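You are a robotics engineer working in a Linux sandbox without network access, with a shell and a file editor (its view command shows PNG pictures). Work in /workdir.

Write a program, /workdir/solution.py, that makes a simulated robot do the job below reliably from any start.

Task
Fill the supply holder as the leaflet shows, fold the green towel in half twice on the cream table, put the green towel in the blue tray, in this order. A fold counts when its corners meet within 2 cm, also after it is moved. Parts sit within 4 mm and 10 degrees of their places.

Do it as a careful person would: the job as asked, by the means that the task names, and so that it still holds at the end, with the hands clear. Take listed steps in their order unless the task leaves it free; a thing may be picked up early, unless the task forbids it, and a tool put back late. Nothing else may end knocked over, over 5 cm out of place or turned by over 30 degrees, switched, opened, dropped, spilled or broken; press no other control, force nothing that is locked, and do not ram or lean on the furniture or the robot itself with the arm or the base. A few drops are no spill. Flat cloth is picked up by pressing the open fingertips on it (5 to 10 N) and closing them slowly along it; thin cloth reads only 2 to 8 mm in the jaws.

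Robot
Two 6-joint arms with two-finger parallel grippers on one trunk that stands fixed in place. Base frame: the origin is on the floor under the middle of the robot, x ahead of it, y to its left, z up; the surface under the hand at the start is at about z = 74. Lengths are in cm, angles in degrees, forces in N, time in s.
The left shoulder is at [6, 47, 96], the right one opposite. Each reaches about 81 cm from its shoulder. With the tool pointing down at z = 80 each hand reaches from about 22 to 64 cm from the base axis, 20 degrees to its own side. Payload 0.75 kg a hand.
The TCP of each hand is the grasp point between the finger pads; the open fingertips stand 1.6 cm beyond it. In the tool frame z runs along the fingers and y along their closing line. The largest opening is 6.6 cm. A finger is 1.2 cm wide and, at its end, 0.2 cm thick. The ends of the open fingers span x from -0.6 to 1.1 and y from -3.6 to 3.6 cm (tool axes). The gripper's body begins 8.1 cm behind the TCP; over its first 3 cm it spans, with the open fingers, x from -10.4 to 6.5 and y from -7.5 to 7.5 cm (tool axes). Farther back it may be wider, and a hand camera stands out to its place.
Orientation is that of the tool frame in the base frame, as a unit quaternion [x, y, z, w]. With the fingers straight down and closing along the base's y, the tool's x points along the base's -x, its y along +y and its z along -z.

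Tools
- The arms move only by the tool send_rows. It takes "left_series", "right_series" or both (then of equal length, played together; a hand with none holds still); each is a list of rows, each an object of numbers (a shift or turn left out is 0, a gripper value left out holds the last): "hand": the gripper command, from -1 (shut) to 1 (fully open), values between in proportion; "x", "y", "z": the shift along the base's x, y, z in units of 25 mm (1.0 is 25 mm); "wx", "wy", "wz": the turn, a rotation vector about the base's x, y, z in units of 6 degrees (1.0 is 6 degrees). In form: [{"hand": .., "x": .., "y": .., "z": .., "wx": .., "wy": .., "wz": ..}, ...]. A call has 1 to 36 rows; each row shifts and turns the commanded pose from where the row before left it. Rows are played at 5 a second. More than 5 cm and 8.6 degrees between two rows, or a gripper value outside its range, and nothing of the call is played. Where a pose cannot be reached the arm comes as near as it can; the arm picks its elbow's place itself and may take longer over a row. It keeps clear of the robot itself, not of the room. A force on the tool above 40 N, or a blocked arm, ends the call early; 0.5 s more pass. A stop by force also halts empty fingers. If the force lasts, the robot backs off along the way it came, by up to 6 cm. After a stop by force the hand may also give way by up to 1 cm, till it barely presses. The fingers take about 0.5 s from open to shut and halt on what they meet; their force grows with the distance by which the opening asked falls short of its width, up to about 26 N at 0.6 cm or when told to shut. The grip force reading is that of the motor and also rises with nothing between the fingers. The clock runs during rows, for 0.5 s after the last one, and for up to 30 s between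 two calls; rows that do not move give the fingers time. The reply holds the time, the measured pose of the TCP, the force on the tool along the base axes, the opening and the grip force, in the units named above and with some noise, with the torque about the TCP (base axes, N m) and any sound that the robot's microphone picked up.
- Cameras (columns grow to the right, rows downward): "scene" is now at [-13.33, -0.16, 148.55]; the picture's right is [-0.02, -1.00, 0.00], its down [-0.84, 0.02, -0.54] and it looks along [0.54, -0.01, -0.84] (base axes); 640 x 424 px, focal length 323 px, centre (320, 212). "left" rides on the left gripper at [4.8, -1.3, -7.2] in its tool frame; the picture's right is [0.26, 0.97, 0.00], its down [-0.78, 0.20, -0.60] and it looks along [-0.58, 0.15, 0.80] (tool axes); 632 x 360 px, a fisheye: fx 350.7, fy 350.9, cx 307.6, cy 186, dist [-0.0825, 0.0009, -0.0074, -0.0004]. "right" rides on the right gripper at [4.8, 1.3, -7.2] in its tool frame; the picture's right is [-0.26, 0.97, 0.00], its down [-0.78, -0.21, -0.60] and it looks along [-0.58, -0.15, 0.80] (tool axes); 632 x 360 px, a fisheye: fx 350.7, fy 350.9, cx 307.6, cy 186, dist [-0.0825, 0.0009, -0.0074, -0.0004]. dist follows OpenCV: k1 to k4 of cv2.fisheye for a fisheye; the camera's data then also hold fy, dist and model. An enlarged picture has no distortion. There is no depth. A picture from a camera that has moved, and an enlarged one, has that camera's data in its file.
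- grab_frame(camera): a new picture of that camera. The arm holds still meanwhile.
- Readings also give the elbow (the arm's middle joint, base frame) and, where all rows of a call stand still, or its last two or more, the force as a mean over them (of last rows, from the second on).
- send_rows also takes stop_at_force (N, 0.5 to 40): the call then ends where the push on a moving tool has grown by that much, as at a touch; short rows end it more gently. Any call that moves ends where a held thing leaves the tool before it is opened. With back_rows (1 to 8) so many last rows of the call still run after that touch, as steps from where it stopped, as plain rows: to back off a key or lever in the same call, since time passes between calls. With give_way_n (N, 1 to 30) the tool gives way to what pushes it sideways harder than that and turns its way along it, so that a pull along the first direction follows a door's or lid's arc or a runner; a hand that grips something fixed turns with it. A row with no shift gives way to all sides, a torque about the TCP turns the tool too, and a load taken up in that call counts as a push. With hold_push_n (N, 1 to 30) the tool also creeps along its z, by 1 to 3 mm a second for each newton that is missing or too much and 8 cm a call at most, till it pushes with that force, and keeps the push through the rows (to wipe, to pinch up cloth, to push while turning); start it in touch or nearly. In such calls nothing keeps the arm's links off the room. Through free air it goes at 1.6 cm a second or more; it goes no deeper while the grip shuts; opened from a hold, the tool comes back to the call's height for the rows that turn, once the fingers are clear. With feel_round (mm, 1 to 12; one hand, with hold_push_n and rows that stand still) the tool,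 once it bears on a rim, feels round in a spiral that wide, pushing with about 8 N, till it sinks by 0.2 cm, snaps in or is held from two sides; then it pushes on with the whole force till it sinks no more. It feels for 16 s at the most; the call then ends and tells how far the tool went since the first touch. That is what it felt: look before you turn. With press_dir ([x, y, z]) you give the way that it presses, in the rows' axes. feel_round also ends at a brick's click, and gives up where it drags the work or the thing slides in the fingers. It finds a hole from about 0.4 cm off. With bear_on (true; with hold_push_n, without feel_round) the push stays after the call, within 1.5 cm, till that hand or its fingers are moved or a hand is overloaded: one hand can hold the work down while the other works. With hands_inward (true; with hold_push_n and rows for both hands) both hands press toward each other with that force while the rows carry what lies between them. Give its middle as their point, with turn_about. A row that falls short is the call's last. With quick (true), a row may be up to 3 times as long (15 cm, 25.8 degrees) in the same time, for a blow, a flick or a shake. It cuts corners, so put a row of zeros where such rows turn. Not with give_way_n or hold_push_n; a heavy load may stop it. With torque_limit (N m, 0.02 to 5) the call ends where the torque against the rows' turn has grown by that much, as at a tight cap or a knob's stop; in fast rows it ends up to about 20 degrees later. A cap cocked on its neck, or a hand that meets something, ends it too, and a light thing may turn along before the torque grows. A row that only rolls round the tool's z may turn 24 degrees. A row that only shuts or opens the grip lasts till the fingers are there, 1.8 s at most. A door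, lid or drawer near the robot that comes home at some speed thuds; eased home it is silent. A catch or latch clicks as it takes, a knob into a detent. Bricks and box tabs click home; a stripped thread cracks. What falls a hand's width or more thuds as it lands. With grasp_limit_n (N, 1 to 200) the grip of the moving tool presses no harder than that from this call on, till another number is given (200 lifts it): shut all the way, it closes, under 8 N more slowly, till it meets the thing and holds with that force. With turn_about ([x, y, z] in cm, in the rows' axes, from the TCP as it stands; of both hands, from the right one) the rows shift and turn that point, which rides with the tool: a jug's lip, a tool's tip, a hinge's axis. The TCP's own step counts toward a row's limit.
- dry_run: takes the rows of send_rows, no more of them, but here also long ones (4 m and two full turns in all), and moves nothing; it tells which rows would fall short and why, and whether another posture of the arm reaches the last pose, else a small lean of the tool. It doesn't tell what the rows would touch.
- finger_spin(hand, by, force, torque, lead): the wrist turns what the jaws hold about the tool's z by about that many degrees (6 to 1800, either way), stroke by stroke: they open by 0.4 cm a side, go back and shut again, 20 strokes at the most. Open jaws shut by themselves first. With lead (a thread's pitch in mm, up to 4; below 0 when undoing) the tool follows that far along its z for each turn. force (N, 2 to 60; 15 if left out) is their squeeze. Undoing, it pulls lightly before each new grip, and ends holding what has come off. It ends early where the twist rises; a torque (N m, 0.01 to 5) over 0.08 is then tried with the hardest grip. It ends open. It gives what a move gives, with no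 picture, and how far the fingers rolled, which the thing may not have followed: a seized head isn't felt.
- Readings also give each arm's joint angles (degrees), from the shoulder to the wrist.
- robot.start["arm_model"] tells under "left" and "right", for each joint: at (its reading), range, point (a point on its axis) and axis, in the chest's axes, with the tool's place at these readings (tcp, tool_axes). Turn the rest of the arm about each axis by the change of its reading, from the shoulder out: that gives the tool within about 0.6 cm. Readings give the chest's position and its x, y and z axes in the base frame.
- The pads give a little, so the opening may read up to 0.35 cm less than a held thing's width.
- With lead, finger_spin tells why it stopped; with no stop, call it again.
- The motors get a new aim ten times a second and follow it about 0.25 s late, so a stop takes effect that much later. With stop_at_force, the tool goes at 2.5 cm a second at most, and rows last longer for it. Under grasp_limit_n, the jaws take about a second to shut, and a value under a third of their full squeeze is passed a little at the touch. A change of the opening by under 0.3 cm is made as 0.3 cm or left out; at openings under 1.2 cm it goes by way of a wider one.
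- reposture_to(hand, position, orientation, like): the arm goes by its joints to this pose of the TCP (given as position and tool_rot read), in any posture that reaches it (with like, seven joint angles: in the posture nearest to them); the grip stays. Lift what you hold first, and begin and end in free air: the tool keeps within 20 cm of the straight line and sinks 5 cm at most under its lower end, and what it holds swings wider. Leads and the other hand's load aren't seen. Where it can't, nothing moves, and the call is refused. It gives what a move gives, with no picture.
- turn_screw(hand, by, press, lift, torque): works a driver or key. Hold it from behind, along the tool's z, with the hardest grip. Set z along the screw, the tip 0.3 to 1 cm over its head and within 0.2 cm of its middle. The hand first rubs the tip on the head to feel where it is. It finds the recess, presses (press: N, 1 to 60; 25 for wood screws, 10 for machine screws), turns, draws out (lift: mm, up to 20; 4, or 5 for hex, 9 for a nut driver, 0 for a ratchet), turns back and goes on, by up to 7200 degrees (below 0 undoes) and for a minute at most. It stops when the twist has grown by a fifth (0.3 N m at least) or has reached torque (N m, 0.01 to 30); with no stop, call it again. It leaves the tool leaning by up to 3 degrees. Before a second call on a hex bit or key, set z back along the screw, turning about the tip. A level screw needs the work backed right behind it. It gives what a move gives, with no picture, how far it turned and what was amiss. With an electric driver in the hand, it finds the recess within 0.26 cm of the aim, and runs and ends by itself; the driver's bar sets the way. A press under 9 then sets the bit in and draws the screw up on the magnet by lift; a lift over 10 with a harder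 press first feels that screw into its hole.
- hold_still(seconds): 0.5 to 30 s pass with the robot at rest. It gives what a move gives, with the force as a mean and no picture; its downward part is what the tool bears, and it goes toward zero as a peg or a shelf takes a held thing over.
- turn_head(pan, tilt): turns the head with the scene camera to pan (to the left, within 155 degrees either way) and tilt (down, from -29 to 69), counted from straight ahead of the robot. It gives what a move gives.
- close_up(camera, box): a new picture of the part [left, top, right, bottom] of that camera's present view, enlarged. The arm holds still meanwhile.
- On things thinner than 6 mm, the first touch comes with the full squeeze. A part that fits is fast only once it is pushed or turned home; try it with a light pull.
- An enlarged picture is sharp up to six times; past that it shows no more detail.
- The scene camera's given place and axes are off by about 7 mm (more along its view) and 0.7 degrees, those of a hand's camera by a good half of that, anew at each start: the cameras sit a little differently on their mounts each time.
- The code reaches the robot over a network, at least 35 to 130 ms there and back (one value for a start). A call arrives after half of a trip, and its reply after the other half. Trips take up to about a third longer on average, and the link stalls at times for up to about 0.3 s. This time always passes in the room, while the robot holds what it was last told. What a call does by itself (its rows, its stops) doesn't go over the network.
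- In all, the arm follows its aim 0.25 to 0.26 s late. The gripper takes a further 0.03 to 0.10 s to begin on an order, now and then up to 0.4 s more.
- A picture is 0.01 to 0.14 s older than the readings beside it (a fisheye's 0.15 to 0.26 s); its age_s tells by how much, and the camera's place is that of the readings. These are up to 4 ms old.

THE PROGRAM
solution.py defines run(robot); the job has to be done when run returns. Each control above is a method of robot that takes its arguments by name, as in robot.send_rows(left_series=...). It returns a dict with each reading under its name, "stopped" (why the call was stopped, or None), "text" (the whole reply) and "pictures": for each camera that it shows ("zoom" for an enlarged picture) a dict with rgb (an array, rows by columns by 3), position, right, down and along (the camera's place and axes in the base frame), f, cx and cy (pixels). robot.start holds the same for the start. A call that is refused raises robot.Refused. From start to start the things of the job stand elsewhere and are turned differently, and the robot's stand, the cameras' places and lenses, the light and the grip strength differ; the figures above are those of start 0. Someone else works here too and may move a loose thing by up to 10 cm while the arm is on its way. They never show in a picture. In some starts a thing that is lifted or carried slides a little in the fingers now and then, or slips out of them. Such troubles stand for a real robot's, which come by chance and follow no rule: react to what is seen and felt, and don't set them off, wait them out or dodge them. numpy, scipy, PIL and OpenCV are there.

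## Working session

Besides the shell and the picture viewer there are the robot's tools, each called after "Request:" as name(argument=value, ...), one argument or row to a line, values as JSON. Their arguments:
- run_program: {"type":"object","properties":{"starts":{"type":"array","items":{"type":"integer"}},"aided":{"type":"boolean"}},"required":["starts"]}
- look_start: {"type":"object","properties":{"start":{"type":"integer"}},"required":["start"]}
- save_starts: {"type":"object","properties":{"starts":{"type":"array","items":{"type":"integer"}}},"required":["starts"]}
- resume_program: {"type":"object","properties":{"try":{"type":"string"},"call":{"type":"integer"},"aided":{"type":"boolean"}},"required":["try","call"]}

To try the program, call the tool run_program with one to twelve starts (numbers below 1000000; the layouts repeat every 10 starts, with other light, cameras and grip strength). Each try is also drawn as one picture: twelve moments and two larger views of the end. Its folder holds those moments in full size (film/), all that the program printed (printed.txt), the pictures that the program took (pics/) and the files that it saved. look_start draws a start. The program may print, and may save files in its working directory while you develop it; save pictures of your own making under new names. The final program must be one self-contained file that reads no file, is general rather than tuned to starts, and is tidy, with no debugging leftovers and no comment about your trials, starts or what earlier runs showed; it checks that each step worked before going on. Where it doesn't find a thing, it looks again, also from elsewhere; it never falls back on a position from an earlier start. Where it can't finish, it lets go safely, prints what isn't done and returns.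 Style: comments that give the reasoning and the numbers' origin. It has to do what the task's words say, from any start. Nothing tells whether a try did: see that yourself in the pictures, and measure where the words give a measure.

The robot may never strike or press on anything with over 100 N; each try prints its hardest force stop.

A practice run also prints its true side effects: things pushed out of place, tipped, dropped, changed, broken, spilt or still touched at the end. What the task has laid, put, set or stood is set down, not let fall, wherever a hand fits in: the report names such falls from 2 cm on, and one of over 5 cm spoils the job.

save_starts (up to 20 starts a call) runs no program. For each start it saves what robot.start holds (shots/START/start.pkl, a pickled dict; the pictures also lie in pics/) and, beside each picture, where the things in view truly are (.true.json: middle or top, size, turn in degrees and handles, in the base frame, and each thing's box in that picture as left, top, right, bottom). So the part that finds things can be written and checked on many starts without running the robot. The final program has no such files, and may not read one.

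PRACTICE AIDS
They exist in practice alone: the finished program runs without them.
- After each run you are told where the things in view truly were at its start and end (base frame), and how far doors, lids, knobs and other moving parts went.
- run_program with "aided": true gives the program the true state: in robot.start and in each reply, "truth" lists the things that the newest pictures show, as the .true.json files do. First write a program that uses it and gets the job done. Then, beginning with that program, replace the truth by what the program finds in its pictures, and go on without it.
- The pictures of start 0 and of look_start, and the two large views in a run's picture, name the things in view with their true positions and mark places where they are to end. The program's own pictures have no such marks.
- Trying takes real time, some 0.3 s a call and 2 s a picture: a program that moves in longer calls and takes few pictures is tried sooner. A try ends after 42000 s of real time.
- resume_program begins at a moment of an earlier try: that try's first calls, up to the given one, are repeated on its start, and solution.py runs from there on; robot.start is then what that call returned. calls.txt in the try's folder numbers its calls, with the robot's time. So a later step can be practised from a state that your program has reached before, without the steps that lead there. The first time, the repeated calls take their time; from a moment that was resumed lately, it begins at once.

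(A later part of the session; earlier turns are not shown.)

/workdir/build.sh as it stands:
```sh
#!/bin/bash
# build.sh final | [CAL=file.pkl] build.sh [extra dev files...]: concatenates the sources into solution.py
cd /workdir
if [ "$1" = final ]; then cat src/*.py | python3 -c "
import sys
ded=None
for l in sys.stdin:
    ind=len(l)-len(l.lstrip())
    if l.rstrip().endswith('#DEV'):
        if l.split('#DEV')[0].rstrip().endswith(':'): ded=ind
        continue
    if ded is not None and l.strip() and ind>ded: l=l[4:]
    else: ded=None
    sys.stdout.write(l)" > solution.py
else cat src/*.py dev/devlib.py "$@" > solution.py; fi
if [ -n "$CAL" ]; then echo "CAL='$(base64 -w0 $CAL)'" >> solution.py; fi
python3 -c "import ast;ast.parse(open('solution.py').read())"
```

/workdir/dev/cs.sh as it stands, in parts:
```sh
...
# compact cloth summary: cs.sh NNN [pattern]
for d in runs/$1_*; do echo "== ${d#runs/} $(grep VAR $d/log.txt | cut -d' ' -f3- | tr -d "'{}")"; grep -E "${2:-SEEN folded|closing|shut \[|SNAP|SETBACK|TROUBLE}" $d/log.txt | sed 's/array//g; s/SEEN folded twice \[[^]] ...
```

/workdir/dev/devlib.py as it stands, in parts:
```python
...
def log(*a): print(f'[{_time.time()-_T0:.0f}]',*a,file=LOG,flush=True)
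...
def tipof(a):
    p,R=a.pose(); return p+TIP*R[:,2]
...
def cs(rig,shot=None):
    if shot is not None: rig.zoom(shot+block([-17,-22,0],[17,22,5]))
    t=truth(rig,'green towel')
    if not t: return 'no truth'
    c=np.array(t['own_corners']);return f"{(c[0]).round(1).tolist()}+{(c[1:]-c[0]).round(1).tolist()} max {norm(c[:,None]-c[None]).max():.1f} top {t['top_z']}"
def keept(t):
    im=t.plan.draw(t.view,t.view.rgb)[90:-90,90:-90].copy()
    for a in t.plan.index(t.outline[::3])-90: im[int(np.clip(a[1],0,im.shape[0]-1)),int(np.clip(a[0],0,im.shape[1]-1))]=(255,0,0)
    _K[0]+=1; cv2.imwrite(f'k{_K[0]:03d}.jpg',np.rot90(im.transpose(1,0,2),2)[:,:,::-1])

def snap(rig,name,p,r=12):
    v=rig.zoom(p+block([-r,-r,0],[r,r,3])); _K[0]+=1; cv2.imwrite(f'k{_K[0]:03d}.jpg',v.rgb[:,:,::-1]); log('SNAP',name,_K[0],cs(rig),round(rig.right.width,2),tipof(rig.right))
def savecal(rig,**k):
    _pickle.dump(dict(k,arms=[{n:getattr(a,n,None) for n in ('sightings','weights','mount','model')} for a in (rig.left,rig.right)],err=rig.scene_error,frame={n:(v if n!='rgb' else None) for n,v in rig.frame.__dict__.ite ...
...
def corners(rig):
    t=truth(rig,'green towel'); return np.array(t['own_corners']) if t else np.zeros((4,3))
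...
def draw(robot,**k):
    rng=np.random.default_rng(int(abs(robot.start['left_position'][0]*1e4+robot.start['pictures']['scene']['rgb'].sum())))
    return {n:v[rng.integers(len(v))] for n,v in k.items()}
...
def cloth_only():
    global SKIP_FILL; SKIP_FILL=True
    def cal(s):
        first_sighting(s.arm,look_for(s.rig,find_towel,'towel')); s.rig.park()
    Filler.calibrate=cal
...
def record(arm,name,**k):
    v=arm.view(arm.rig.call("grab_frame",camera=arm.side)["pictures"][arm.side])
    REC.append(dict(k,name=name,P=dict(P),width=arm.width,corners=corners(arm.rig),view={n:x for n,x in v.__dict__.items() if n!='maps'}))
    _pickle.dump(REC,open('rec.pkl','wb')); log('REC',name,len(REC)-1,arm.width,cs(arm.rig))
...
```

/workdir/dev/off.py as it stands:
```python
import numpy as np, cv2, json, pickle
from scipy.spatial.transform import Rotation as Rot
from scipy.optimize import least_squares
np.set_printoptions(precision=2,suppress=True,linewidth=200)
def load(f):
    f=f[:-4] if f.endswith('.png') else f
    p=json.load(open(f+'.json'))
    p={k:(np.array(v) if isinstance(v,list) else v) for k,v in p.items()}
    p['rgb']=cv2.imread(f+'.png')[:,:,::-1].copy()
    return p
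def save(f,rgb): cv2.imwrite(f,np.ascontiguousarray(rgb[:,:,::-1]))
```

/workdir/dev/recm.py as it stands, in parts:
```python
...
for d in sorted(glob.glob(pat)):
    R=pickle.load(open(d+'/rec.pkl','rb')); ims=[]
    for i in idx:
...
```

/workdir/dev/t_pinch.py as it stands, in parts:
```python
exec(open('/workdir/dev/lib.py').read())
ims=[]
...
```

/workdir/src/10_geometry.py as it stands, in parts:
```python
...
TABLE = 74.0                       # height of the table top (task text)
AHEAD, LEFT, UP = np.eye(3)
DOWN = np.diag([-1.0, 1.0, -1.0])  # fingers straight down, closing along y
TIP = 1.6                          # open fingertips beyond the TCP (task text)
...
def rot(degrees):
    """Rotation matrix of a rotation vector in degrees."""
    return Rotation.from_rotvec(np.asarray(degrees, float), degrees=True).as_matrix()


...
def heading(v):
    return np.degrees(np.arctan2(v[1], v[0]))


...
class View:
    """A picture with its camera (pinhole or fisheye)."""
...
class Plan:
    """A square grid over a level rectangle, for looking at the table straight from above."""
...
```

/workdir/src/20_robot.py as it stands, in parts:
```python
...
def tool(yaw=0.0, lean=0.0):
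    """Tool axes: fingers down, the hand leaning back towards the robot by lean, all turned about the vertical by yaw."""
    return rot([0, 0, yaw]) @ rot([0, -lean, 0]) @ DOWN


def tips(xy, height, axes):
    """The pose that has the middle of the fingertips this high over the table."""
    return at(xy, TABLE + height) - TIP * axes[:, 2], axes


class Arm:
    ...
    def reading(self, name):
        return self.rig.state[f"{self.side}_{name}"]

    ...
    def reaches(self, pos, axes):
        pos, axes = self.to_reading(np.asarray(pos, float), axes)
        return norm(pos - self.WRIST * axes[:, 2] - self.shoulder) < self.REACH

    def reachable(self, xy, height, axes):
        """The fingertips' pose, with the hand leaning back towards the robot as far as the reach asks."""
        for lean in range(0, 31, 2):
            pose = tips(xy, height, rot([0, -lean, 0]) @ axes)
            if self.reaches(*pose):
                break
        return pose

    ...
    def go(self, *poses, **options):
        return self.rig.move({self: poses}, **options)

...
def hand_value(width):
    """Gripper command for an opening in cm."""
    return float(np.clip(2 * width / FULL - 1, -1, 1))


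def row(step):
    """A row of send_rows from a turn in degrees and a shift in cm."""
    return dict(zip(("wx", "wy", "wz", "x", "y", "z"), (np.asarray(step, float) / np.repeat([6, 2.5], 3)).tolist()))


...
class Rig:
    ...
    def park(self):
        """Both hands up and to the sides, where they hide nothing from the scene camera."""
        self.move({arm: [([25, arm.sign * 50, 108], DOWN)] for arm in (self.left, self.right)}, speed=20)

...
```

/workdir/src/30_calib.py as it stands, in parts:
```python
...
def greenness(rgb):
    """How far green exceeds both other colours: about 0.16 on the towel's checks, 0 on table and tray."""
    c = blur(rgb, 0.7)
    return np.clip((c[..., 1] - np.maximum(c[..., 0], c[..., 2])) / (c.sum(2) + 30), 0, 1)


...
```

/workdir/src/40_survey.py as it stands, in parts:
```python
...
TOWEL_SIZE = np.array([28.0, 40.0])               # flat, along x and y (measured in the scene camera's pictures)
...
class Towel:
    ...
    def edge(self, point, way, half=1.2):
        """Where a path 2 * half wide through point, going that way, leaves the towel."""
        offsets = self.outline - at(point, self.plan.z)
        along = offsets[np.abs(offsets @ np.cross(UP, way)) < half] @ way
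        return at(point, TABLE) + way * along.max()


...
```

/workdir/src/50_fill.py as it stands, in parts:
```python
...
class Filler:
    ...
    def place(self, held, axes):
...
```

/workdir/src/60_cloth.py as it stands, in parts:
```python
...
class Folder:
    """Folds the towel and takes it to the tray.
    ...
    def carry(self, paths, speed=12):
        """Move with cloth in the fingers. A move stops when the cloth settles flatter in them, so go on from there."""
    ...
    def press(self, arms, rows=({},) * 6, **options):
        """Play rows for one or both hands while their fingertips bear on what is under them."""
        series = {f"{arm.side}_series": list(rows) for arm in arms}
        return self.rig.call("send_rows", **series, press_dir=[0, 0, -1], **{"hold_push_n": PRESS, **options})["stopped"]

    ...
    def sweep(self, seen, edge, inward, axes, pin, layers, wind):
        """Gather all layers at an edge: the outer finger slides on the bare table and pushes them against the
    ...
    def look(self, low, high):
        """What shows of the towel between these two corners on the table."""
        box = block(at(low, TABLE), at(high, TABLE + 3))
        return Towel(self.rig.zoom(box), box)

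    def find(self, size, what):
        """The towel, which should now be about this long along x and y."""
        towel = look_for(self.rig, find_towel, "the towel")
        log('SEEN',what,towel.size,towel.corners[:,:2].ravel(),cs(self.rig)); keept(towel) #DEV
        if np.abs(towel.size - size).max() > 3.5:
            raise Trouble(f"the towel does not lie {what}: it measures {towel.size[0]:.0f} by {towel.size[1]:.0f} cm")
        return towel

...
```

```bash
cd /workdir && cat dev/lib.py dev/recm.py; cat > dev/t_pin.py <<'E'
exec(open('/workdir/dev/lib.py').read())
import glob,pickle,re
tiles=[]
for d in sorted(glob.glob('runs/06[89]_*')+glob.glob('runs/07[012]_*')):
    R=pickle.load(open(d+'/rec.pkl','rb')); r=R[0]; v=View.__new__(View); v.__dict__.update(r['view']); v.maps={}
    tip=v.tcp+TIP*v.tool[:,2]; w=r['width']
    low=tip+v.tool@[0.55,0,0]  # lower corner of the tips
    plan=Plan(tip[:2]-[8,6],tip[:2]+[8,6],0.05,low[2]-0.1)
    im=plan.draw(v,v.rgb).copy(); g=plan.draw(v,greenness(v.rgb))
    # edge line from green pixels
    pts=[]
    for i in range(40,280,4):
        col=g[:,i]>0.06; j=np.argmax(col)
        if col.any() and 20<j<130: pts.append(plan.place([i,j])[:2]-tip[:2])
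    pts=np.array(pts); sel=pts[np.abs(pts[:,0])<5]
    best=None
    for sl in np.arange(-.1,.2,.01):
        res=sel[:,1]-sl*sel[:,0]
        for c in res:
            n=(np.abs(res-c)<0.08).sum()
            if best is None or n>best[0]: best=(n,sl,res[np.abs(res-c)<0.08].mean())
    L=open(d+'/log.txt').read()
    sw=re.findall(r'SW (?:level|end) .*? in ([\d.]+)',L)[:2]
    s1=re.search(r'SEEN folded once \[.*?\] \[(.*?)\]',L).group(1).split(); tl=re.search(r'  seen \[(.*?)\]',L).group(1).split()
    c=[x['corners'] for x in R]
    m=re.search(r'SEEN folded twice .*\+(\[.*\]) max ([\d.]+)',L)
    print(d[5:],r['P'].get('d2',6.7),'pin seen',round(w/2-best[2],2),'n',best[0],'read',sw,'w',R[1]['width'],'free',round(float(tl[1])-float(s1[1])+20.5+(-float(s1[3])-18.5)*0,1),'len',round(float(s1[1])-(r['edge'][1]),1),'edge',round(r['edge'][1],1),'tail',tl[1],m.group(1).replace(' ',''),m.group(2))
E
python3 dev/t_pin.py
```

```text
import sys,glob,pickle,json,time
sys.path.insert(0,'/workdir/dev')
from off import load,save
for _f in sorted(glob.glob('/workdir/src/[1-8]*.py')): exec(compile(open(_f).read(),_f,'exec'))
np.set_printoptions(precision=2,suppress=True,linewidth=200)
def mkview(d):
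    v=View.__new__(View); v.__dict__.update(d); v.maps={}; return v
def grid(ims,cols,f='/workdir/pics/a.png',scale=1):
    h=max(i.shape[0] for i in ims);w=max(i.shape[1] for i in ims)
    ims=[np.dstack([i]*3) if i.ndim==2 else i for i in ims]
    ims=[cv2.copyMakeBorder(i.astype('u1'),0,h-i.shape[0],0,w-i.shape[1],0) for i in ims]
    ims+=[ims[0]*0]*(-len(ims)%cols)
    m=np.vstack([np.hstack(ims[i:i+cols]) for i in range(0,len(ims),cols)])
    save(f,cv2.resize(m,None,fx=scale,fy=scale,interpolation=cv2.INTER_AREA))
def dots(im,uv,col=(0,255,255),r=0.7):
    for a in np.asarray(uv).reshape(-1,2):
        if np.all(np.abs(a)<5000): cv2.circle(im,(int(a[0]*16),int(a[1]*16)),int(r*16),col,-1,cv2.LINE_AA,4)
    return im
CC=dict(cream=(120,110,60),white=(255,255,255),wood=(200,90,200),green=(0,255,0),blue=(0,80,255),red=(255,0,0),yellow=(255,255,0),orange=(255,140,0))
def classes(v): return sum(colour_map(v,k)[...,None]*np.array(c) for k,c in CC.items()).clip(0,255)
import pickle,sys,cv2,numpy as np,glob
# recm.py out "run glob" i,j,k  -> montage of recorded hand views, one run per row
out,pat,idx=sys.argv[1],sys.argv[2],[int(i) for i in sys.argv[3].split(',')]
sc=float(sys.argv[4]) if len(sys.argv)>4 else .75
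rows=[]
for d in sorted(glob.glob(pat)):
    R=pickle.load(open(d+'/rec.pkl','rb')); ims=[]
    for i in idx:
        im=np.zeros((360,532,3),np.uint8)
        if i<len(R):
            r=R[i]; im=r['view']['rgb'][:,50:582,::-1].copy(); cv2.putText(im,f"{d[-3:]} {r['name']} {r['width']:.2f}",(120,20),0,.7,(255,0,255),2)
        ims.append(cv2.resize(im,None,fx=sc,fy=sc,interpolation=cv2.INTER_AREA))
    rows.append(np.hstack(ims))
cv2.imwrite(out,np.vstack(rows))
068_start230 6.7 pin seen 5.43 n 24 read ['5.57', '5.63'] w 0.68 free -0.8 len 41.3 edge -19.4 tail 0.6 [[0.9,0.0,0.2],[0.9,-0.6,0.6],[0.3,-1.3,-0.1]] 1.5
068_start231 6.7 pin seen 5.58 n 30 read ['5.66', '6.36'] w 0.6 free -2.5 len 42.5 edge -18.6 tail 0.9 [[0.2,-0.2,0.2],[0.6,-0.1,1.1],[-0.6,-1.7,0.0]] 2.3
068_start235 6.7 pin seen 5.56 n 27 read ['5.69', '6.0'] w 0.7 free -1.7 len 41.3 edge -18.2 tail 0.9 [[-0.6,-0.5,0.1],[-0.2,-0.8,1.3],[0.4,-1.3,-0.1]] 1.6
068_start237 6.7 pin seen 5.6 n 28 read ['5.72', '6.55'] w 0.71 free -1.7 len 41.2 edge -17.7 tail 1.3 [[-0.4,0.0,0.3],[-0.2,-0.6,0.7],[0.5,-1.3,-0.1]] 1.6
069_start230 6.7 pin seen 5.46 n 23 read ['5.73', '6.21'] w 0.78 free -0.7 len 41.3 edge -19.4 tail 0.7 [[0.6,-0.2,0.1],[0.8,-0.5,0.3],[0.7,-1.1,-0.2]] 1.3
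069_start232 6.7 pin seen 5.53 n 32 read ['5.83', '6.26'] w 0.3 free -2.2 len 41.4 edge -17.7 tail 1. [[-0.7,-0.9,0.3],[-0.3,-0.8,0.6],[0.2,-1.4,-0.1]] 1.4
069_start235 6.7 pin seen 5.6 n 24 read ['5.78', '6.19'] w 0.29 free -1.2 len 41.3 edge -18.4 tail 1.2 [[-0.8,-0.5,0.2],[0.1,-0.1,0.5],[0.2,-1.5,-0.1]] 1.5
069_start237 6.7 pin seen 5.56 n 27 read ['5.74', '5.89'] w 0.61 free -1.7 len 41.1 edge -17.7 tail 1.2 [[0.2,-0.4,0.2],[-0.1,-1.4,1.6],[0.1,-1.4,0.0]] 2.1
070_start230 6.7 pin seen 5.43 n 25 read ['5.68', '6.2'] w 0.76 free -0.9 len 41.2 edge -19.5 tail 0.3 [[0.4,0.1,0.2],[0.5,-1.0,2.2],[0.3,-1.3,-0.1]] 2.5
070_start232 6.7 pin seen 5.46 n 29 read ['5.72', '5.36'] w 1.2 free -2.5 len 41.2 edge -17.5 tail 0.7 [[3.7,-1.9,0.2],[0.3,-3.3,4.6],[0.2,-1.2,-0.1]] 5.7
070_start233 6.7 pin seen 5.84 n 29 read ['5.77', '6.25'] w 0.66 free -1.1 len 41.6 edge -18.8 tail 1.2 [[-0.1,-0.8,0.3],[0.6,-0.5,0.8],[0.3,-1.5,-0.1]] 1.5
070_start235 6.7 pin seen 5.37 n 21 read ['5.56', '6.22'] w 0.85 free -1.2 len 41.3 edge -18.4 tail 1.2 [[-0.9,-0.4,0.2],[0.3,-0.2,0.8],[0.2,-1.5,-0.1]] 1.6
070_start237 6.7 pin seen 5.52 n 26 read ['5.7', '6.09'] w 0.68 free -1.6 len 40.9 edge -17.8 tail 1. [[0.1,-0.3,0.5],[0.9,-0.2,0.7],[-0.1,-1.3,-0.1]] 1.7
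070_start238 6.7 pin seen 5.25 n 29 read ['5.64', '6.12'] w 0.68 free -0.5 len 41.4 edge -19.7 tail 0.7 [[0.2,-0.7,0.2],[0.7,-0.9,1.3],[0.3,-1.3,-0.1]] 1.7
070_start244 6.7 pin seen 5.38 n 32 read ['5.82', '6.34'] w 0.66 free -1.7 len 41.3 edge -18.0 tail 1.1 [[1.0,0.3,0.2],[1.9,0.1,1.2],[0.9,-1.2,-0.1]] 2.2
070_start246 6.7 pin seen 5.21 n 32 read ['5.8', '6.47'] w 0.29 free -2.2 len 41.3 edge -18.9 tail -0.3 [[1.6,0.8,0.2],[1.3,-0.2,0.3],[0.5,-1.3,-0.1]] 2.4
071_start230 4.6 pin seen 5.44 n 29 read ['5.44', '5.88'] w 0.81 free -0.5 len 41.6 edge -19.6 tail 1. [[0.5,-1.8,0.4],[1.1,-3.7,2.6],[0.1,-1.3,0.0]] 4.7
071_start232 4.6 pin seen 5.41 n 28 read ['5.7', '5.79'] w 0.33 free -2.5 len 41.4 edge -17.5 tail 0.9 [[0.8,0.3,0.2],[0.9,-0.3,1.6],[0.7,-0.7,-0.2]] 1.9
071_start233 4.6 pin seen 5.79 n 29 read ['5.79', '6.25'] w 0.69 free -2.0 len 41.6 edge -18.7 tail 0.4 [[0.3,-0.7,0.2],[1.2,-1.7,2.0],[0.9,-1.2,-0.2]] 2.9
071_start235 4.6 pin seen 5.48 n 29 read ['5.6', '5.98'] w 0.7 free -1.4 len 41.4 edge -18.7 tail 0.8 [[1.0,-1.2,0.2],[1.4,-2.6,2.0],[0.9,-1.1,-0.2]] 3.6
071_start237 4.6 pin seen 5.6 n 30 read ['5.6', '5.76'] w 0.88 free -1.7 len 41.4 edge -18.1 tail 1.1 [[0.3,-1.6,0.3],[0.8,-3.6,2.5],[0.1,-1.2,-0.1]] 4.5
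071_start238 4.6 pin seen 5.47 n 31 read ['5.79', '6.25'] w 0.68 free -0.5 len 41.4 edge -19.7 tail 0.7 [[1.2,-0.8,0.8],[1.3,-2.4,2.5],[0.7,-1.0,-0.1]] 3.7
071_start244 4.6 pin seen 5.35 n 29 read ['5.64', '6.05'] w 0.74 free -2.1 len 41.3 edge -18.1 tail 0.6 [[0.7,-1.5,0.2],[1.5,-3.2,2.1],[1.0,-0.9,-0.2]] 4.1
071_start246 3.2 pin seen 5.4 n 23 read ['5.68', '6.0'] w 0.29 free -2.8 len 41.4 edge -18.8 tail -0.7 [[0.5,-0.9,0.6],[0.9,-3.7,2.9],[2.0,-0.4,0.0]] 4.8
072_start230 8.4 pin seen 5.37 n 23 read ['5.55', '5.74'] w 0.41 free -1.9 len 41.5 edge -19.8 tail -0.7 [[2.2,1.0,0.5],[3.1,-1.9,3.6],[1.3,-0.5,-0.2]] 5.1
072_start232 7.0 pin seen 5.26 n 32 read ['5.69', '6.35'] w 0.42 free -2.1 len 41.4 edge -17.6 tail 1.2 [[0.6,-0.5,0.2],[1.0,-1.0,1.8],[0.5,-1.3,-0.1]] 2.3
072_start233 8.4 pin seen 5.96 n 30 read ['5.76', '6.32'] w 0.32 free -2.6 len 40.9 edge -18.3 tail -0.5 [[1.9,1.5,0.4],[2.2,-5.4,3.8],[0.2,-1.4,-0.1]] 7.7
072_start235 8.4 pin seen 5.45 n 25 read ['5.55', '5.87'] w 0.42 free -1.3 len 41.2 edge -18.3 tail 1.1 [[1.2,-0.6,0.2],[2.5,-0.7,1.5],[0.7,-1.5,-0.1]] 3.0
072_start237 8.4 pin seen 5.32 n 32 read ['5.54', '5.8'] w 0.82 free -1.5 len 41.0 edge -17.8 tail 1.2 [[1.4,0.3,0.3],[0.8,-0.8,0.7],[0.4,-1.2,-0.1]] 1.8
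072_start238 7.0 pin seen 5.18 n 31 read ['5.51', '5.99'] w 0.32 free -0.5 len 41.4 edge -19.8 tail 0.6 [[1.2,-0.4,0.1],[1.3,-1.0,1.6],[0.6,-1.2,-0.2]] 2.3
072_start244 8.4 pin seen 5.46 n 26 read ['5.8', '6.32'] w 0.78 free -4.0 len 40.8 edge -17.8 tail -1.5 [[1.6,0.8,0.2],[1.7,0.0,2.7],[1.7,0.6,-0.1]] 3.2
072_start246 8.4 pin seen 5.27 n 29 read ['5.69', '5.79'] w 0.29 free -1.2 len 41.3 edge -18.8 tail 0.8 [[1.2,-0.7,0.2],[2.2,-0.5,1.2],[0.7,-1.4,-0.1]] 2.6
```

```bash
cd /workdir && ls runs/072_start244/film; grep -n "" runs/072_start244/calls.txt | sed -n '64,100p' | cut -c1-110; python3 -c "
from PIL import Image; import glob
print(Image.open(sorted(glob.glob('runs/072_start244/film/*'))[0]).size)"
```

```text
00_0s.png
01_6s.png
02_24s.png
03_37s.png
04_47s.png
05_58s.png
06_66s.png
07_82s.png
08_95s.png
09_108s.png
10_122s.png
11_132s.png
64:64 88.5 s send_rows
65:65 88.6 s close_up
66:66 89.8 s send_rows
67:67 90.9 s send_rows
68:68 92.7 s send_rows
69:69 94.5 s send_rows
70:70 94.7 s grab_frame
71:71 97.7 s send_rows
72:72 98.5 s send_rows
73:73 98.7 s grab_frame
74:74 101.5 s send_rows
75:75 101.7 s close_up
76:76 102.0 s grab_frame
77:77 105.2 s send_rows
78:78 106.5 s send_rows
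79:79 106.6 s grab_frame
80:80 108.2 s send_rows
81:81 108.3 s grab_frame
82:82 111.0 s send_rows
83:83 111.1 s grab_frame
84:84 115.0 s send_rows
85:85 115.1 s close_up
86:86 115.3 s close_up
87:87 115.6 s close_up
88:88 119.7 s send_rows
89:89 120.8 s hold_still
90:90 120.9 s grab_frame
91:91 121.0 s grab_frame
92:92 122.5 s send_rows
93:93 124.5 s send_rows
94:94 126.3 s send_rows
95:95 126.4 s grab_frame
96:96 127.7 s send_rows
97:97 127.8 s grab_frame
98:98 131.9 s send_rows
99:99 132.0 s close_up
(640, 400)
```

```bash
cd /workdir
cat > dev/exp44.py <<'E'
def brush(self,c0,ahead,left):
    arm=self.rig.right
    def pose(y,z): return arm.reachable(c0+3.5*ahead+y*left,z,tool(heading(ahead)+90))
    arm.go(pose(-9,11),speed=17,opening=4); record(arm,'lifted')
    arm.go(pose(-11,4),pose(-10,1.5),speed=10)
    arm.go(pose(-5,1.2),pose(-1.2,1.1),speed=7); log('   brush',tipof(arm)-c0); record(arm,'brushed')
    self.press([arm],[{}]*6,hold_push_n=8,bear_on=True); log('   pat',tipof(arm)-c0,arm.reading('force'))
    tcp,axes=arm.pose(); arm.go((tcp+7*UP,axes),speed=12); record(arm,'patted')
def second_fold(self):
    arm, strip = self.rig.right, self.find(TOWEL_SIZE / [2, 1], "folded once")
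    ahead, left = strip.axes.T[:2]; d=P['d2']
    near=strip.edge(strip.corners[1]+5*ahead+4*left,-ahead)
    end = strip.edge(near + d * ahead, -left)
    x = end[0]
    back = next((b for b in range(0, 30, 5) if arm.reaches(*tips((x-1.5, -2), 1, tool(0, b)))), 30)
    arm.go(([32, -38, 98], DOWN), speed=17)
    self.sweep(strip, end, left, tool(heading(ahead), back), P['pin2'], 2, P['wind2'])
    turn=0
    def over(xy, z, lean=0):
        poses = [tips(xy, z, rot([0,0,turn]) @ rot([-less, 0, 0]) @ tool(0, back)) for less in range(lean, lean - 20, -2)]
        return next((pose for pose in poses if arm.reaches(*pose)), poses[-1])
    self.carry({arm: [over((x, -19), 7, -10), over((x, -25), 13, -20), over((x, -29), 17, -15)]})
    snap(self.rig,'HUNG',np.array([x,-15,TABLE+4]),17)
    tail = self.look((x - 13, -8), (x + 12, 8))
    log('dragged',back,cs(self.rig)); log('  seen',tail.corners[:,:2].ravel()); keept(tail)
    c0=tail.corners[0]; n1,n2=[tail.edge(c0+5*AHEAD-k*LEFT,-AHEAD,0.5) for k in(1.5,7)]
    f1=tail.edge(c0+2*AHEAD-2*LEFT,LEFT); f2=tail.edge(c0+12*AHEAD-2*LEFT,LEFT)
    log('  tail turn',round(heading(n1-n2)-90,1),round(heading(f2-f1),1))
    turn=np.clip(heading(n1-n2)-91,-8,8); left=rot([0,0,turn])@LEFT; ahead=np.cross(left,UP)
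    end = tail.edge(n1 + (d-0.55) * ahead, left); log('   end',end)
    self.carry({arm: [over(end - 19.3 * left, 17), over(end - 12.3 * left, 11, 10), over(end - 7.2 * left, 5.5, 10)]})
    self.carry({arm: [over(end - P['short'] * left, 1.5, -2)]},speed=8)
    self.press([arm], [{}] * 4, hold_push_n=6, bear_on=True)
    log('   tip',tipof(arm)-end,arm.reading('force'),cs(self.rig))
    self.press([arm], [{"hand": hand_value(w), **row(np.r_[0, 0, 0, 0.5 * left])} for w in np.linspace(1.4, 6.4, 6)] + [{}],hold_push_n=6, bear_on=True)
    record(arm,'opened'); log('   tip',tipof(arm)-end,arm.reading('force'),self.rig.state['stopped'])
    tcp, axes = arm.pose()
    arm.go((tcp + 9 * UP, axes), speed=12)
    brush(self,c0,ahead,left)
    self.rig.park(); pack=self.find(TOWEL_SIZE/2,'folded twice'); snap(self.rig,'FOLD2',pack.corners[0]+[6,-8,0],12)
Folder.second_fold=second_fold
Folder.transfer=Folder.check_stowed=lambda s: savecal(s.rig,edge=s.near-2)
_run=run
def run(robot):
    global P; cloth_only()
    P=dict(pin2=5.4,wind2=0.3,d2=6.9,short=4.6)
    _run(robot)
E
./build.sh dev/exp44.py && python3 dev/mock.py | tail -3
```

```text
All done.
mock ok, calls 58
```

Request:
run_program(
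  starts=[230,232,233,237,238,244,246,235],
  aided=true,
)

```text
start 230: the program ran to its end; ended at 124 s after 94 calls; force stops 0; side effects: none; picture: runs/073_start230/film.png
truly, at the start (base frame, cm): green wire spool middle [43.4, 43.2, 75.5], turned -92.0 degrees; red wire spool middle [40.3, 54.5, 75.5], turned -176.0 degrees; black wire spool middle [36.3, 27.5, 75.5], turned -26.0 degrees; glue bottle middle [49.8, 50.3, 77.9], turned -51.0 degrees; blue fuse jar middle [36.3, 34.7, 76.1], turned -118.0 degrees; yellow grease pot middle [34.6, 42.6, 75.6], turned 12.0 degrees; green towel middle [42.1, 2.2, 74.1], its own corners [[26.1, 21.8, 74.1], [29.5, -18.2, 74.1], [57.2, -16.9, 74.1], [53.8, 23.1, 74.1]], 100% lying open; cream table top [60.0, 1.5, 74.0], turned -90.0 degrees; towel tray top [45.0, -33.0, 74.4], turned -90.0 degrees; blue tray middle [45.0, -33.0, 75.7], turned -90.0 degrees; leaflet middle [75.4, 29.7, 87.3], turned -102.0 degrees
truly, at the end (base frame, cm): green wire spool middle [43.4, 43.2, 75.5], turned -92.0 degrees; red wire spool middle [40.3, 54.5, 75.5], turned -176.0 degrees; black wire spool middle [36.3, 27.5, 75.5], turned -26.0 degrees; glue bottle middle [49.8, 50.3, 77.9], turned -51.0 degrees; blue fuse jar middle [36.3, 34.7, 76.1], turned -118.0 degrees; yellow grease pot middle [34.6, 42.6, 75.6], turned 12.0 degrees; green towel middle [37.8, -7.8, 74.5], its own corners [[32.3, 3.4, 74.2], [31.9, 1.7, 74.5], [32.4, 1.7, 75.2], [32.4, 2.0, 74.1]], 28% lying open; cream table top [60.0, 1.5, 74.0], turned -90.0 degrees; towel tray top [45.0, -33.0, 74.4], turned -90.0 degrees; blue tray middle [45.0, -33.0, 75.7], turned -90.0 degrees
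All done.

start 232: the program ran to its end; ended at 137 s after 94 calls; force stops 0; side effects: none; picture: runs/073_start232/film.png
truly, at the start (base frame, cm): green wire spool middle [55.9, 51.4, 75.5], turned 69.0 degrees; red wire spool middle [49.5, 28.3, 75.5], turned -66.0 degrees; black wire spool middle [38.4, 42.5, 75.5], turned -151.0 degrees; glue bottle middle [38.4, 33.8, 77.9], turned 66.0 degrees; blue fuse jar middle [33.7, 53.8, 76.1], turned 80.0 degrees; yellow grease pot middle [43.2, 53.1, 75.6], turned -28.0 degrees; green towel middle [51.9, 0.5, 74.1], its own corners [[34.6, 18.9, 74.1], [40.8, -20.7, 74.1], [68.3, -17.5, 74.1], [62.1, 22.1, 74.1]], 100% lying open; cream table top [65.0, 1.5, 74.0], turned -90.0 degrees; towel tray top [50.0, -33.0, 74.4], turned -90.0 degrees; blue tray middle [50.0, -33.0, 75.7], turned -90.0 degrees
truly, at the end (base frame, cm): green wire spool middle [55.9, 51.4, 75.5], turned 69.0 degrees; red wire spool middle [49.5, 28.3, 75.5], turned -66.0 degrees; black wire spool middle [38.4, 42.5, 75.5], turned -151.0 degrees; glue bottle middle [38.4, 33.8, 77.9], turned 66.0 degrees; blue fuse jar middle [33.7, 53.8, 76.1], turned 80.0 degrees; yellow grease pot middle [43.2, 53.1, 75.6], turned -28.0 degrees; green towel middle [37.6, -8.1, 74.6], its own corners [[33.5, 3.3, 74.2], [33.2, 2.3, 74.5], [32.9, 2.0, 75.6], [33.4, 2.1, 74.1]], 28% lying open; cream table top [65.0, 1.5, 74.0], turned -90.0 degrees; towel tray top [50.0, -33.0, 74.4], turned -90.0 degrees
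All done.

start 233: the program ran to its end; ended at 124 s after 94 calls; force stops 0; side effects: none; picture: runs/073_start233/film.png
truly, at the start (base frame, cm): green wire spool middle [32.6, 54.3, 75.5], turned -175.0 degrees; red wire spool middle [37.7, 35.2, 75.5], turned -91.0 degrees; black wire spool middle [39.2, 27.9, 75.5], turned 89.0 degrees; glue bottle middle [47.2, 51.1, 77.9], turned -42.0 degrees; blue fuse jar middle [44.4, 42.1, 76.1], turned -132.0 degrees; yellow grease pot middle [30.3, 42.2, 75.6], turned -99.0 degrees; green towel middle [46.2, -1.3, 74.1], its own corners [[30.3, 18.4, 74.1], [33.5, -21.6, 74.1], [61.2, -20.5, 74.1], [58.0, 19.5, 74.1]], 100% lying open; cream table top [60.0, 1.5, 74.0], turned -90.0 degrees; towel tray top [45.0, -33.0, 74.4], turned -90.0 degrees; blue tray middle [45.0, -33.0, 75.7], turned -90.0 degrees
truly, at the end (base frame, cm): green wire spool middle [32.6, 54.3, 75.5], turned -175.0 degrees; red wire spool middle [37.7, 35.2, 75.5], turned -91.0 degrees; black wire spool middle [39.2, 27.9, 75.5], turned 89.0 degrees; glue bottle middle [47.2, 51.1, 77.9], turned -42.0 degrees; blue fuse jar middle [44.4, 42.1, 76.1], turned -132.0 degrees; yellow grease pot middle [30.3, 42.2, 75.6], turned -99.0 degrees; green towel middle [37.2, -7.1, 74.5], its own corners [[32.0, 4.2, 74.2], [32.4, 3.0, 74.4], [32.8, 2.7, 75.5], [32.5, 2.9, 74.1]], 28% lying open; cream table top [60.0, 1.5, 74.0], turned -90.0 degrees; towel tray top [45.0, -33.0, 74.4], turned -90.0 degrees; blue tray middle [45.0, -33.0, 75.7], turned -90.0 degrees
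All done.

start 237: the program ran to its end; ended at 129 s after 94 calls; force stops 0; side effects: none; picture: runs/073_start237/film.png
truly, at the start (base frame, cm): green wire spool middle [46.6, 47.5, 75.5], turned 171.0 degrees; red wire spool middle [42.5, 29.1, 75.5], turned -100.0 degrees; black wire spool middle [51.5, 30.7, 75.5], turned -166.0 degrees; glue bottle middle [49.1, 37.0, 77.9], turned -175.0 degrees; blue fuse jar middle [42.7, 37.4, 76.1], turned 32.0 degrees; yellow grease pot middle [62.8, 51.9, 75.6], turned 32.0 degrees; green towel middle [52.9, -1.1, 74.1], its own corners [[37.2, 18.7, 74.1], [40.0, -21.3, 74.1], [67.7, -20.4, 74.1], [64.9, 19.6, 74.1]], 100% lying open; cream table top [70.0, 1.5, 74.0], turned -90.0 degrees; towel tray top [55.0, -33.0, 74.4], turned -90.0 degrees; blue tray middle [55.0, -33.0, 75.7], turned -90.0 degrees
truly, at the end (base frame, cm): green wire spool middle [46.6, 47.5, 75.5], turned 171.0 degrees; red wire spool middle [42.5, 29.1, 75.5], turned -100.0 degrees; black wire spool middle [51.5, 30.7, 75.5], turned -166.0 degrees; glue bottle middle [49.1, 37.0, 77.9], turned -175.0 degrees; blue fuse jar middle [42.7, 37.4, 76.1], turned 32.0 degrees; yellow grease pot middle [62.8, 51.9, 75.6], turned 32.0 degrees; green towel middle [42.8, -8.6, 74.5], its own corners [[37.0, 2.1, 74.2], [36.9, 1.0, 74.5], [37.1, 0.8, 75.2], [37.1, 1.0, 74.1]], 27% lying open; cream table top [70.0, 1.5, 74.0], turned -90.0 degrees; towel tray top [55.0, -33.0, 74.4], turned -90.0 degrees
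All done.

start 238: the program ran to its end; ended at 127 s after 95 calls; force stops 0; side effects: none; picture: runs/073_start238/film.png
truly, at the start (base frame, cm): green wire spool middle [39.7, 51.2, 75.5], turned 84.0 degrees; red wire spool middle [38.2, 42.1, 75.5], turned 133.0 degrees; black wire spool middle [41.4, 32.9, 75.5], turned 86.0 degrees; glue bottle middle [31.3, 30.3, 77.9], turned 83.0 degrees; blue fuse jar middle [29.2, 47.0, 76.1], turned -40.0 degrees; yellow grease pot middle [50.6, 53.5, 75.6], turned 106.0 degrees; green towel middle [48.8, 1.0, 74.1], its own corners [[30.9, 18.8, 74.1], [38.3, -20.6, 74.1], [65.7, -16.5, 74.1], [58.3, 22.9, 74.1]], 100% lying open; cream table top [60.0, 1.5, 74.0], turned -90.0 degrees; towel tray top [45.0, -33.0, 74.4], turned -90.0 degrees; blue tray middle [45.0, -33.0, 75.7], turned -90.0 degrees
truly, at the end (base frame, cm): green wire spool middle [39.7, 51.2, 75.5], turned 84.0 degrees; red wire spool middle [38.2, 42.1, 75.5], turned 133.0 degrees; black wire spool middle [41.4, 32.9, 75.5], turned 86.0 degrees; glue bottle middle [31.3, 30.3, 77.9], turned 83.0 degrees; blue fuse jar middle [29.2, 47.0, 76.1], turned -40.0 degrees; yellow grease pot middle [50.6, 53.5, 75.6], turned 106.0 degrees; green towel middle [38.2, -8.4, 74.5], its own corners [[31.8, 2.2, 74.2], [32.1, 0.9, 74.4], [32.7, 0.9, 75.0], [32.4, 1.1, 74.1]], 28% lying open; cream table top [60.0, 1.5, 74.0], turned -90.0 degrees; towel tray top [45.0, -33.0, 74.4], turned -90.0 degrees; blue tray middle [45.0, -33.0, 75.7], turned -90.0 degrees
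All done.

start 244: the program ran to its end; ended at 128 s after 94 calls; force stops 0; side effects: none; picture: runs/073_start244/film.png
truly, at the start (base frame, cm): green wire spool middle [44.1, 29.9, 75.5], turned 84.0 degrees; red wire spool middle [34.8, 27.6, 75.5], turned 148.0 degrees; black wire spool middle [34.0, 43.8, 75.5], turned 72.0 degrees; glue bottle middle [42.9, 53.7, 77.9], turned -149.0 degrees; blue fuse jar middle [55.1, 51.4, 76.1], turned 86.0 degrees; yellow grease pot middle [30.4, 36.1, 75.6], turned 148.0 degrees; green towel middle [47.6, -1.1, 74.1], its own corners [[31.8, 18.6, 74.1], [34.8, -21.4, 74.1], [62.5, -20.4, 74.1], [59.5, 19.6, 74.1]], 100% lying open; cream table top [60.0, 1.5, 74.0], turned -90.0 degrees; towel tray top [45.0, -33.0, 74.4], turned -90.0 degrees; blue tray middle [45.0, -33.0, 75.7], turned -90.0 degrees
truly, at the end (base frame, cm): green wire spool middle [44.1, 29.9, 75.5], turned 84.0 degrees; red wire spool middle [34.8, 27.6, 75.5], turned 148.0 degrees; black wire spool middle [34.0, 43.8, 75.5], turned 72.0 degrees; glue bottle middle [42.9, 53.7, 77.9], turned -149.0 degrees; blue fuse jar middle [55.1, 51.4, 76.1], turned 86.0 degrees; yellow grease pot middle [30.4, 36.1, 75.6], turned 148.0 degrees; green towel middle [37.3, -9.3, 74.5], its own corners [[30.3, 0.9, 74.2], [31.0, 0.0, 74.5], [31.6, 0.2, 75.3], [30.8, -0.3, 74.1]], 29% lying open; cream table top [60.0, 1.5, 74.0], turned -90.0 degrees; towel tray top [45.0, -33.0, 74.4], turned -90.0 degrees; blue tray middle [45.0, -33.0, 75.7], turned -90.0 degrees
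All done.

start 246: the program ran to its end; ended at 121 s after 94 calls; force stops 0; side effects: none; picture: runs/073_start246/film.png
truly, at the start (base frame, cm): green wire spool middle [37.6, 50.0, 75.5], turned 9.0 degrees; red wire spool middle [33.7, 41.1, 75.5], turned 110.0 degrees; black wire spool middle [39.0, 30.3, 75.5], turned -22.0 degrees; glue bottle middle [30.3, 33.9, 77.9], turned 122.0 degrees; blue fuse jar middle [26.6, 51.7, 76.1], turned -160.0 degrees; yellow grease pot middle [26.2, 41.6, 75.6], turned 119.0 degrees; green towel middle [43.9, 1.6, 74.1], its own corners [[30.1, 22.7, 74.1], [29.3, -17.4, 74.1], [57.0, -19.0, 74.1], [57.8, 21.1, 74.1]], 100% lying open; cream table top [55.0, 1.5, 74.0], turned -90.0 degrees; towel tray top [40.0, -33.0, 74.4], turned -90.0 degrees; blue tray middle [40.0, -33.0, 75.7], turned -90.0 degrees
truly, at the end (base frame, cm): green wire spool middle [37.6, 50.0, 75.5], turned 9.0 degrees; red wire spool middle [33.7, 41.1, 75.5], turned 110.0 degrees; black wire spool middle [39.0, 30.3, 75.5], turned -22.0 degrees; glue bottle middle [30.3, 33.9, 77.9], turned 122.0 degrees; blue fuse jar middle [26.6, 51.7, 76.1], turned -160.0 degrees; yellow grease pot middle [26.2, 41.6, 75.6], turned 119.0 degrees; green towel middle [37.0, -7.9, 74.4], its own corners [[30.4, 2.7, 74.2], [31.5, 1.9, 74.5], [32.2, 1.8, 75.3], [30.9, 1.5, 74.1]], 28% lying open; cream table top [55.0, 1.5, 74.0], turned -90.0 degrees; towel tray top [40.0, -33.0, 74.4], turned -90.0 degrees; blue tray middle [40.0, -33.0, 75.7], turned -90.0 degrees
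All done.

start 235: the program ran to its end; ended at 128 s after 94 calls; force stops 0; side effects: none; picture: runs/073_start235/film.png
truly, at the start (base frame, cm): green wire spool middle [48.8, 53.8, 75.5], turned -96.0 degrees; red wire spool middle [43.6, 30.4, 75.5], turned 112.0 degrees; black wire spool middle [36.6, 29.2, 75.5], turned -179.0 degrees; glue bottle middle [39.0, 47.2, 77.9], turned -130.0 degrees; blue fuse jar middle [27.7, 30.0, 76.1], turned -71.0 degrees; yellow grease pot middle [38.2, 39.0, 75.6], turned 31.0 degrees; green towel middle [50.7, 0.0, 74.1], its own corners [[35.8, 20.4, 74.1], [37.0, -19.7, 74.1], [64.7, -19.9, 74.1], [63.5, 20.2, 74.1]], 100% lying open; cream table top [60.0, 1.5, 74.0], turned -90.0 degrees; towel tray top [45.0, -33.0, 74.4], turned -90.0 degrees; blue tray middle [45.0, -33.0, 75.7], turned -90.0 degrees; leaflet middle [80.8, 35.4, 87.3], turned -95.0 degrees
truly, at the end (base frame, cm): green wire spool middle [48.8, 53.8, 75.5], turned -96.0 degrees; red wire spool middle [43.6, 30.4, 75.5], turned 112.0 degrees; black wire spool middle [36.6, 29.2, 75.5], turned -179.0 degrees; glue bottle middle [39.0, 47.2, 77.9], turned -130.0 degrees; blue fuse jar middle [27.7, 30.0, 76.1], turned -71.0 degrees; yellow grease pot middle [38.2, 39.0, 75.6], turned 31.0 degrees; green towel middle [36.2, -9.6, 74.9], its own corners [[29.4, -0.9, 74.2], [30.3, 0.0, 74.3], [31.8, 1.3, 74.9], [30.3, -1.7, 74.1]], 25% lying open; cream table top [60.0, 1.5, 74.0], turned -90.0 degrees; towel tray top [45.0, -33.0, 74.4], turned -90.0 degrees; blue tray middle [45.0, -33.0, 75.7], turned -90.0 degrees
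All done.
```

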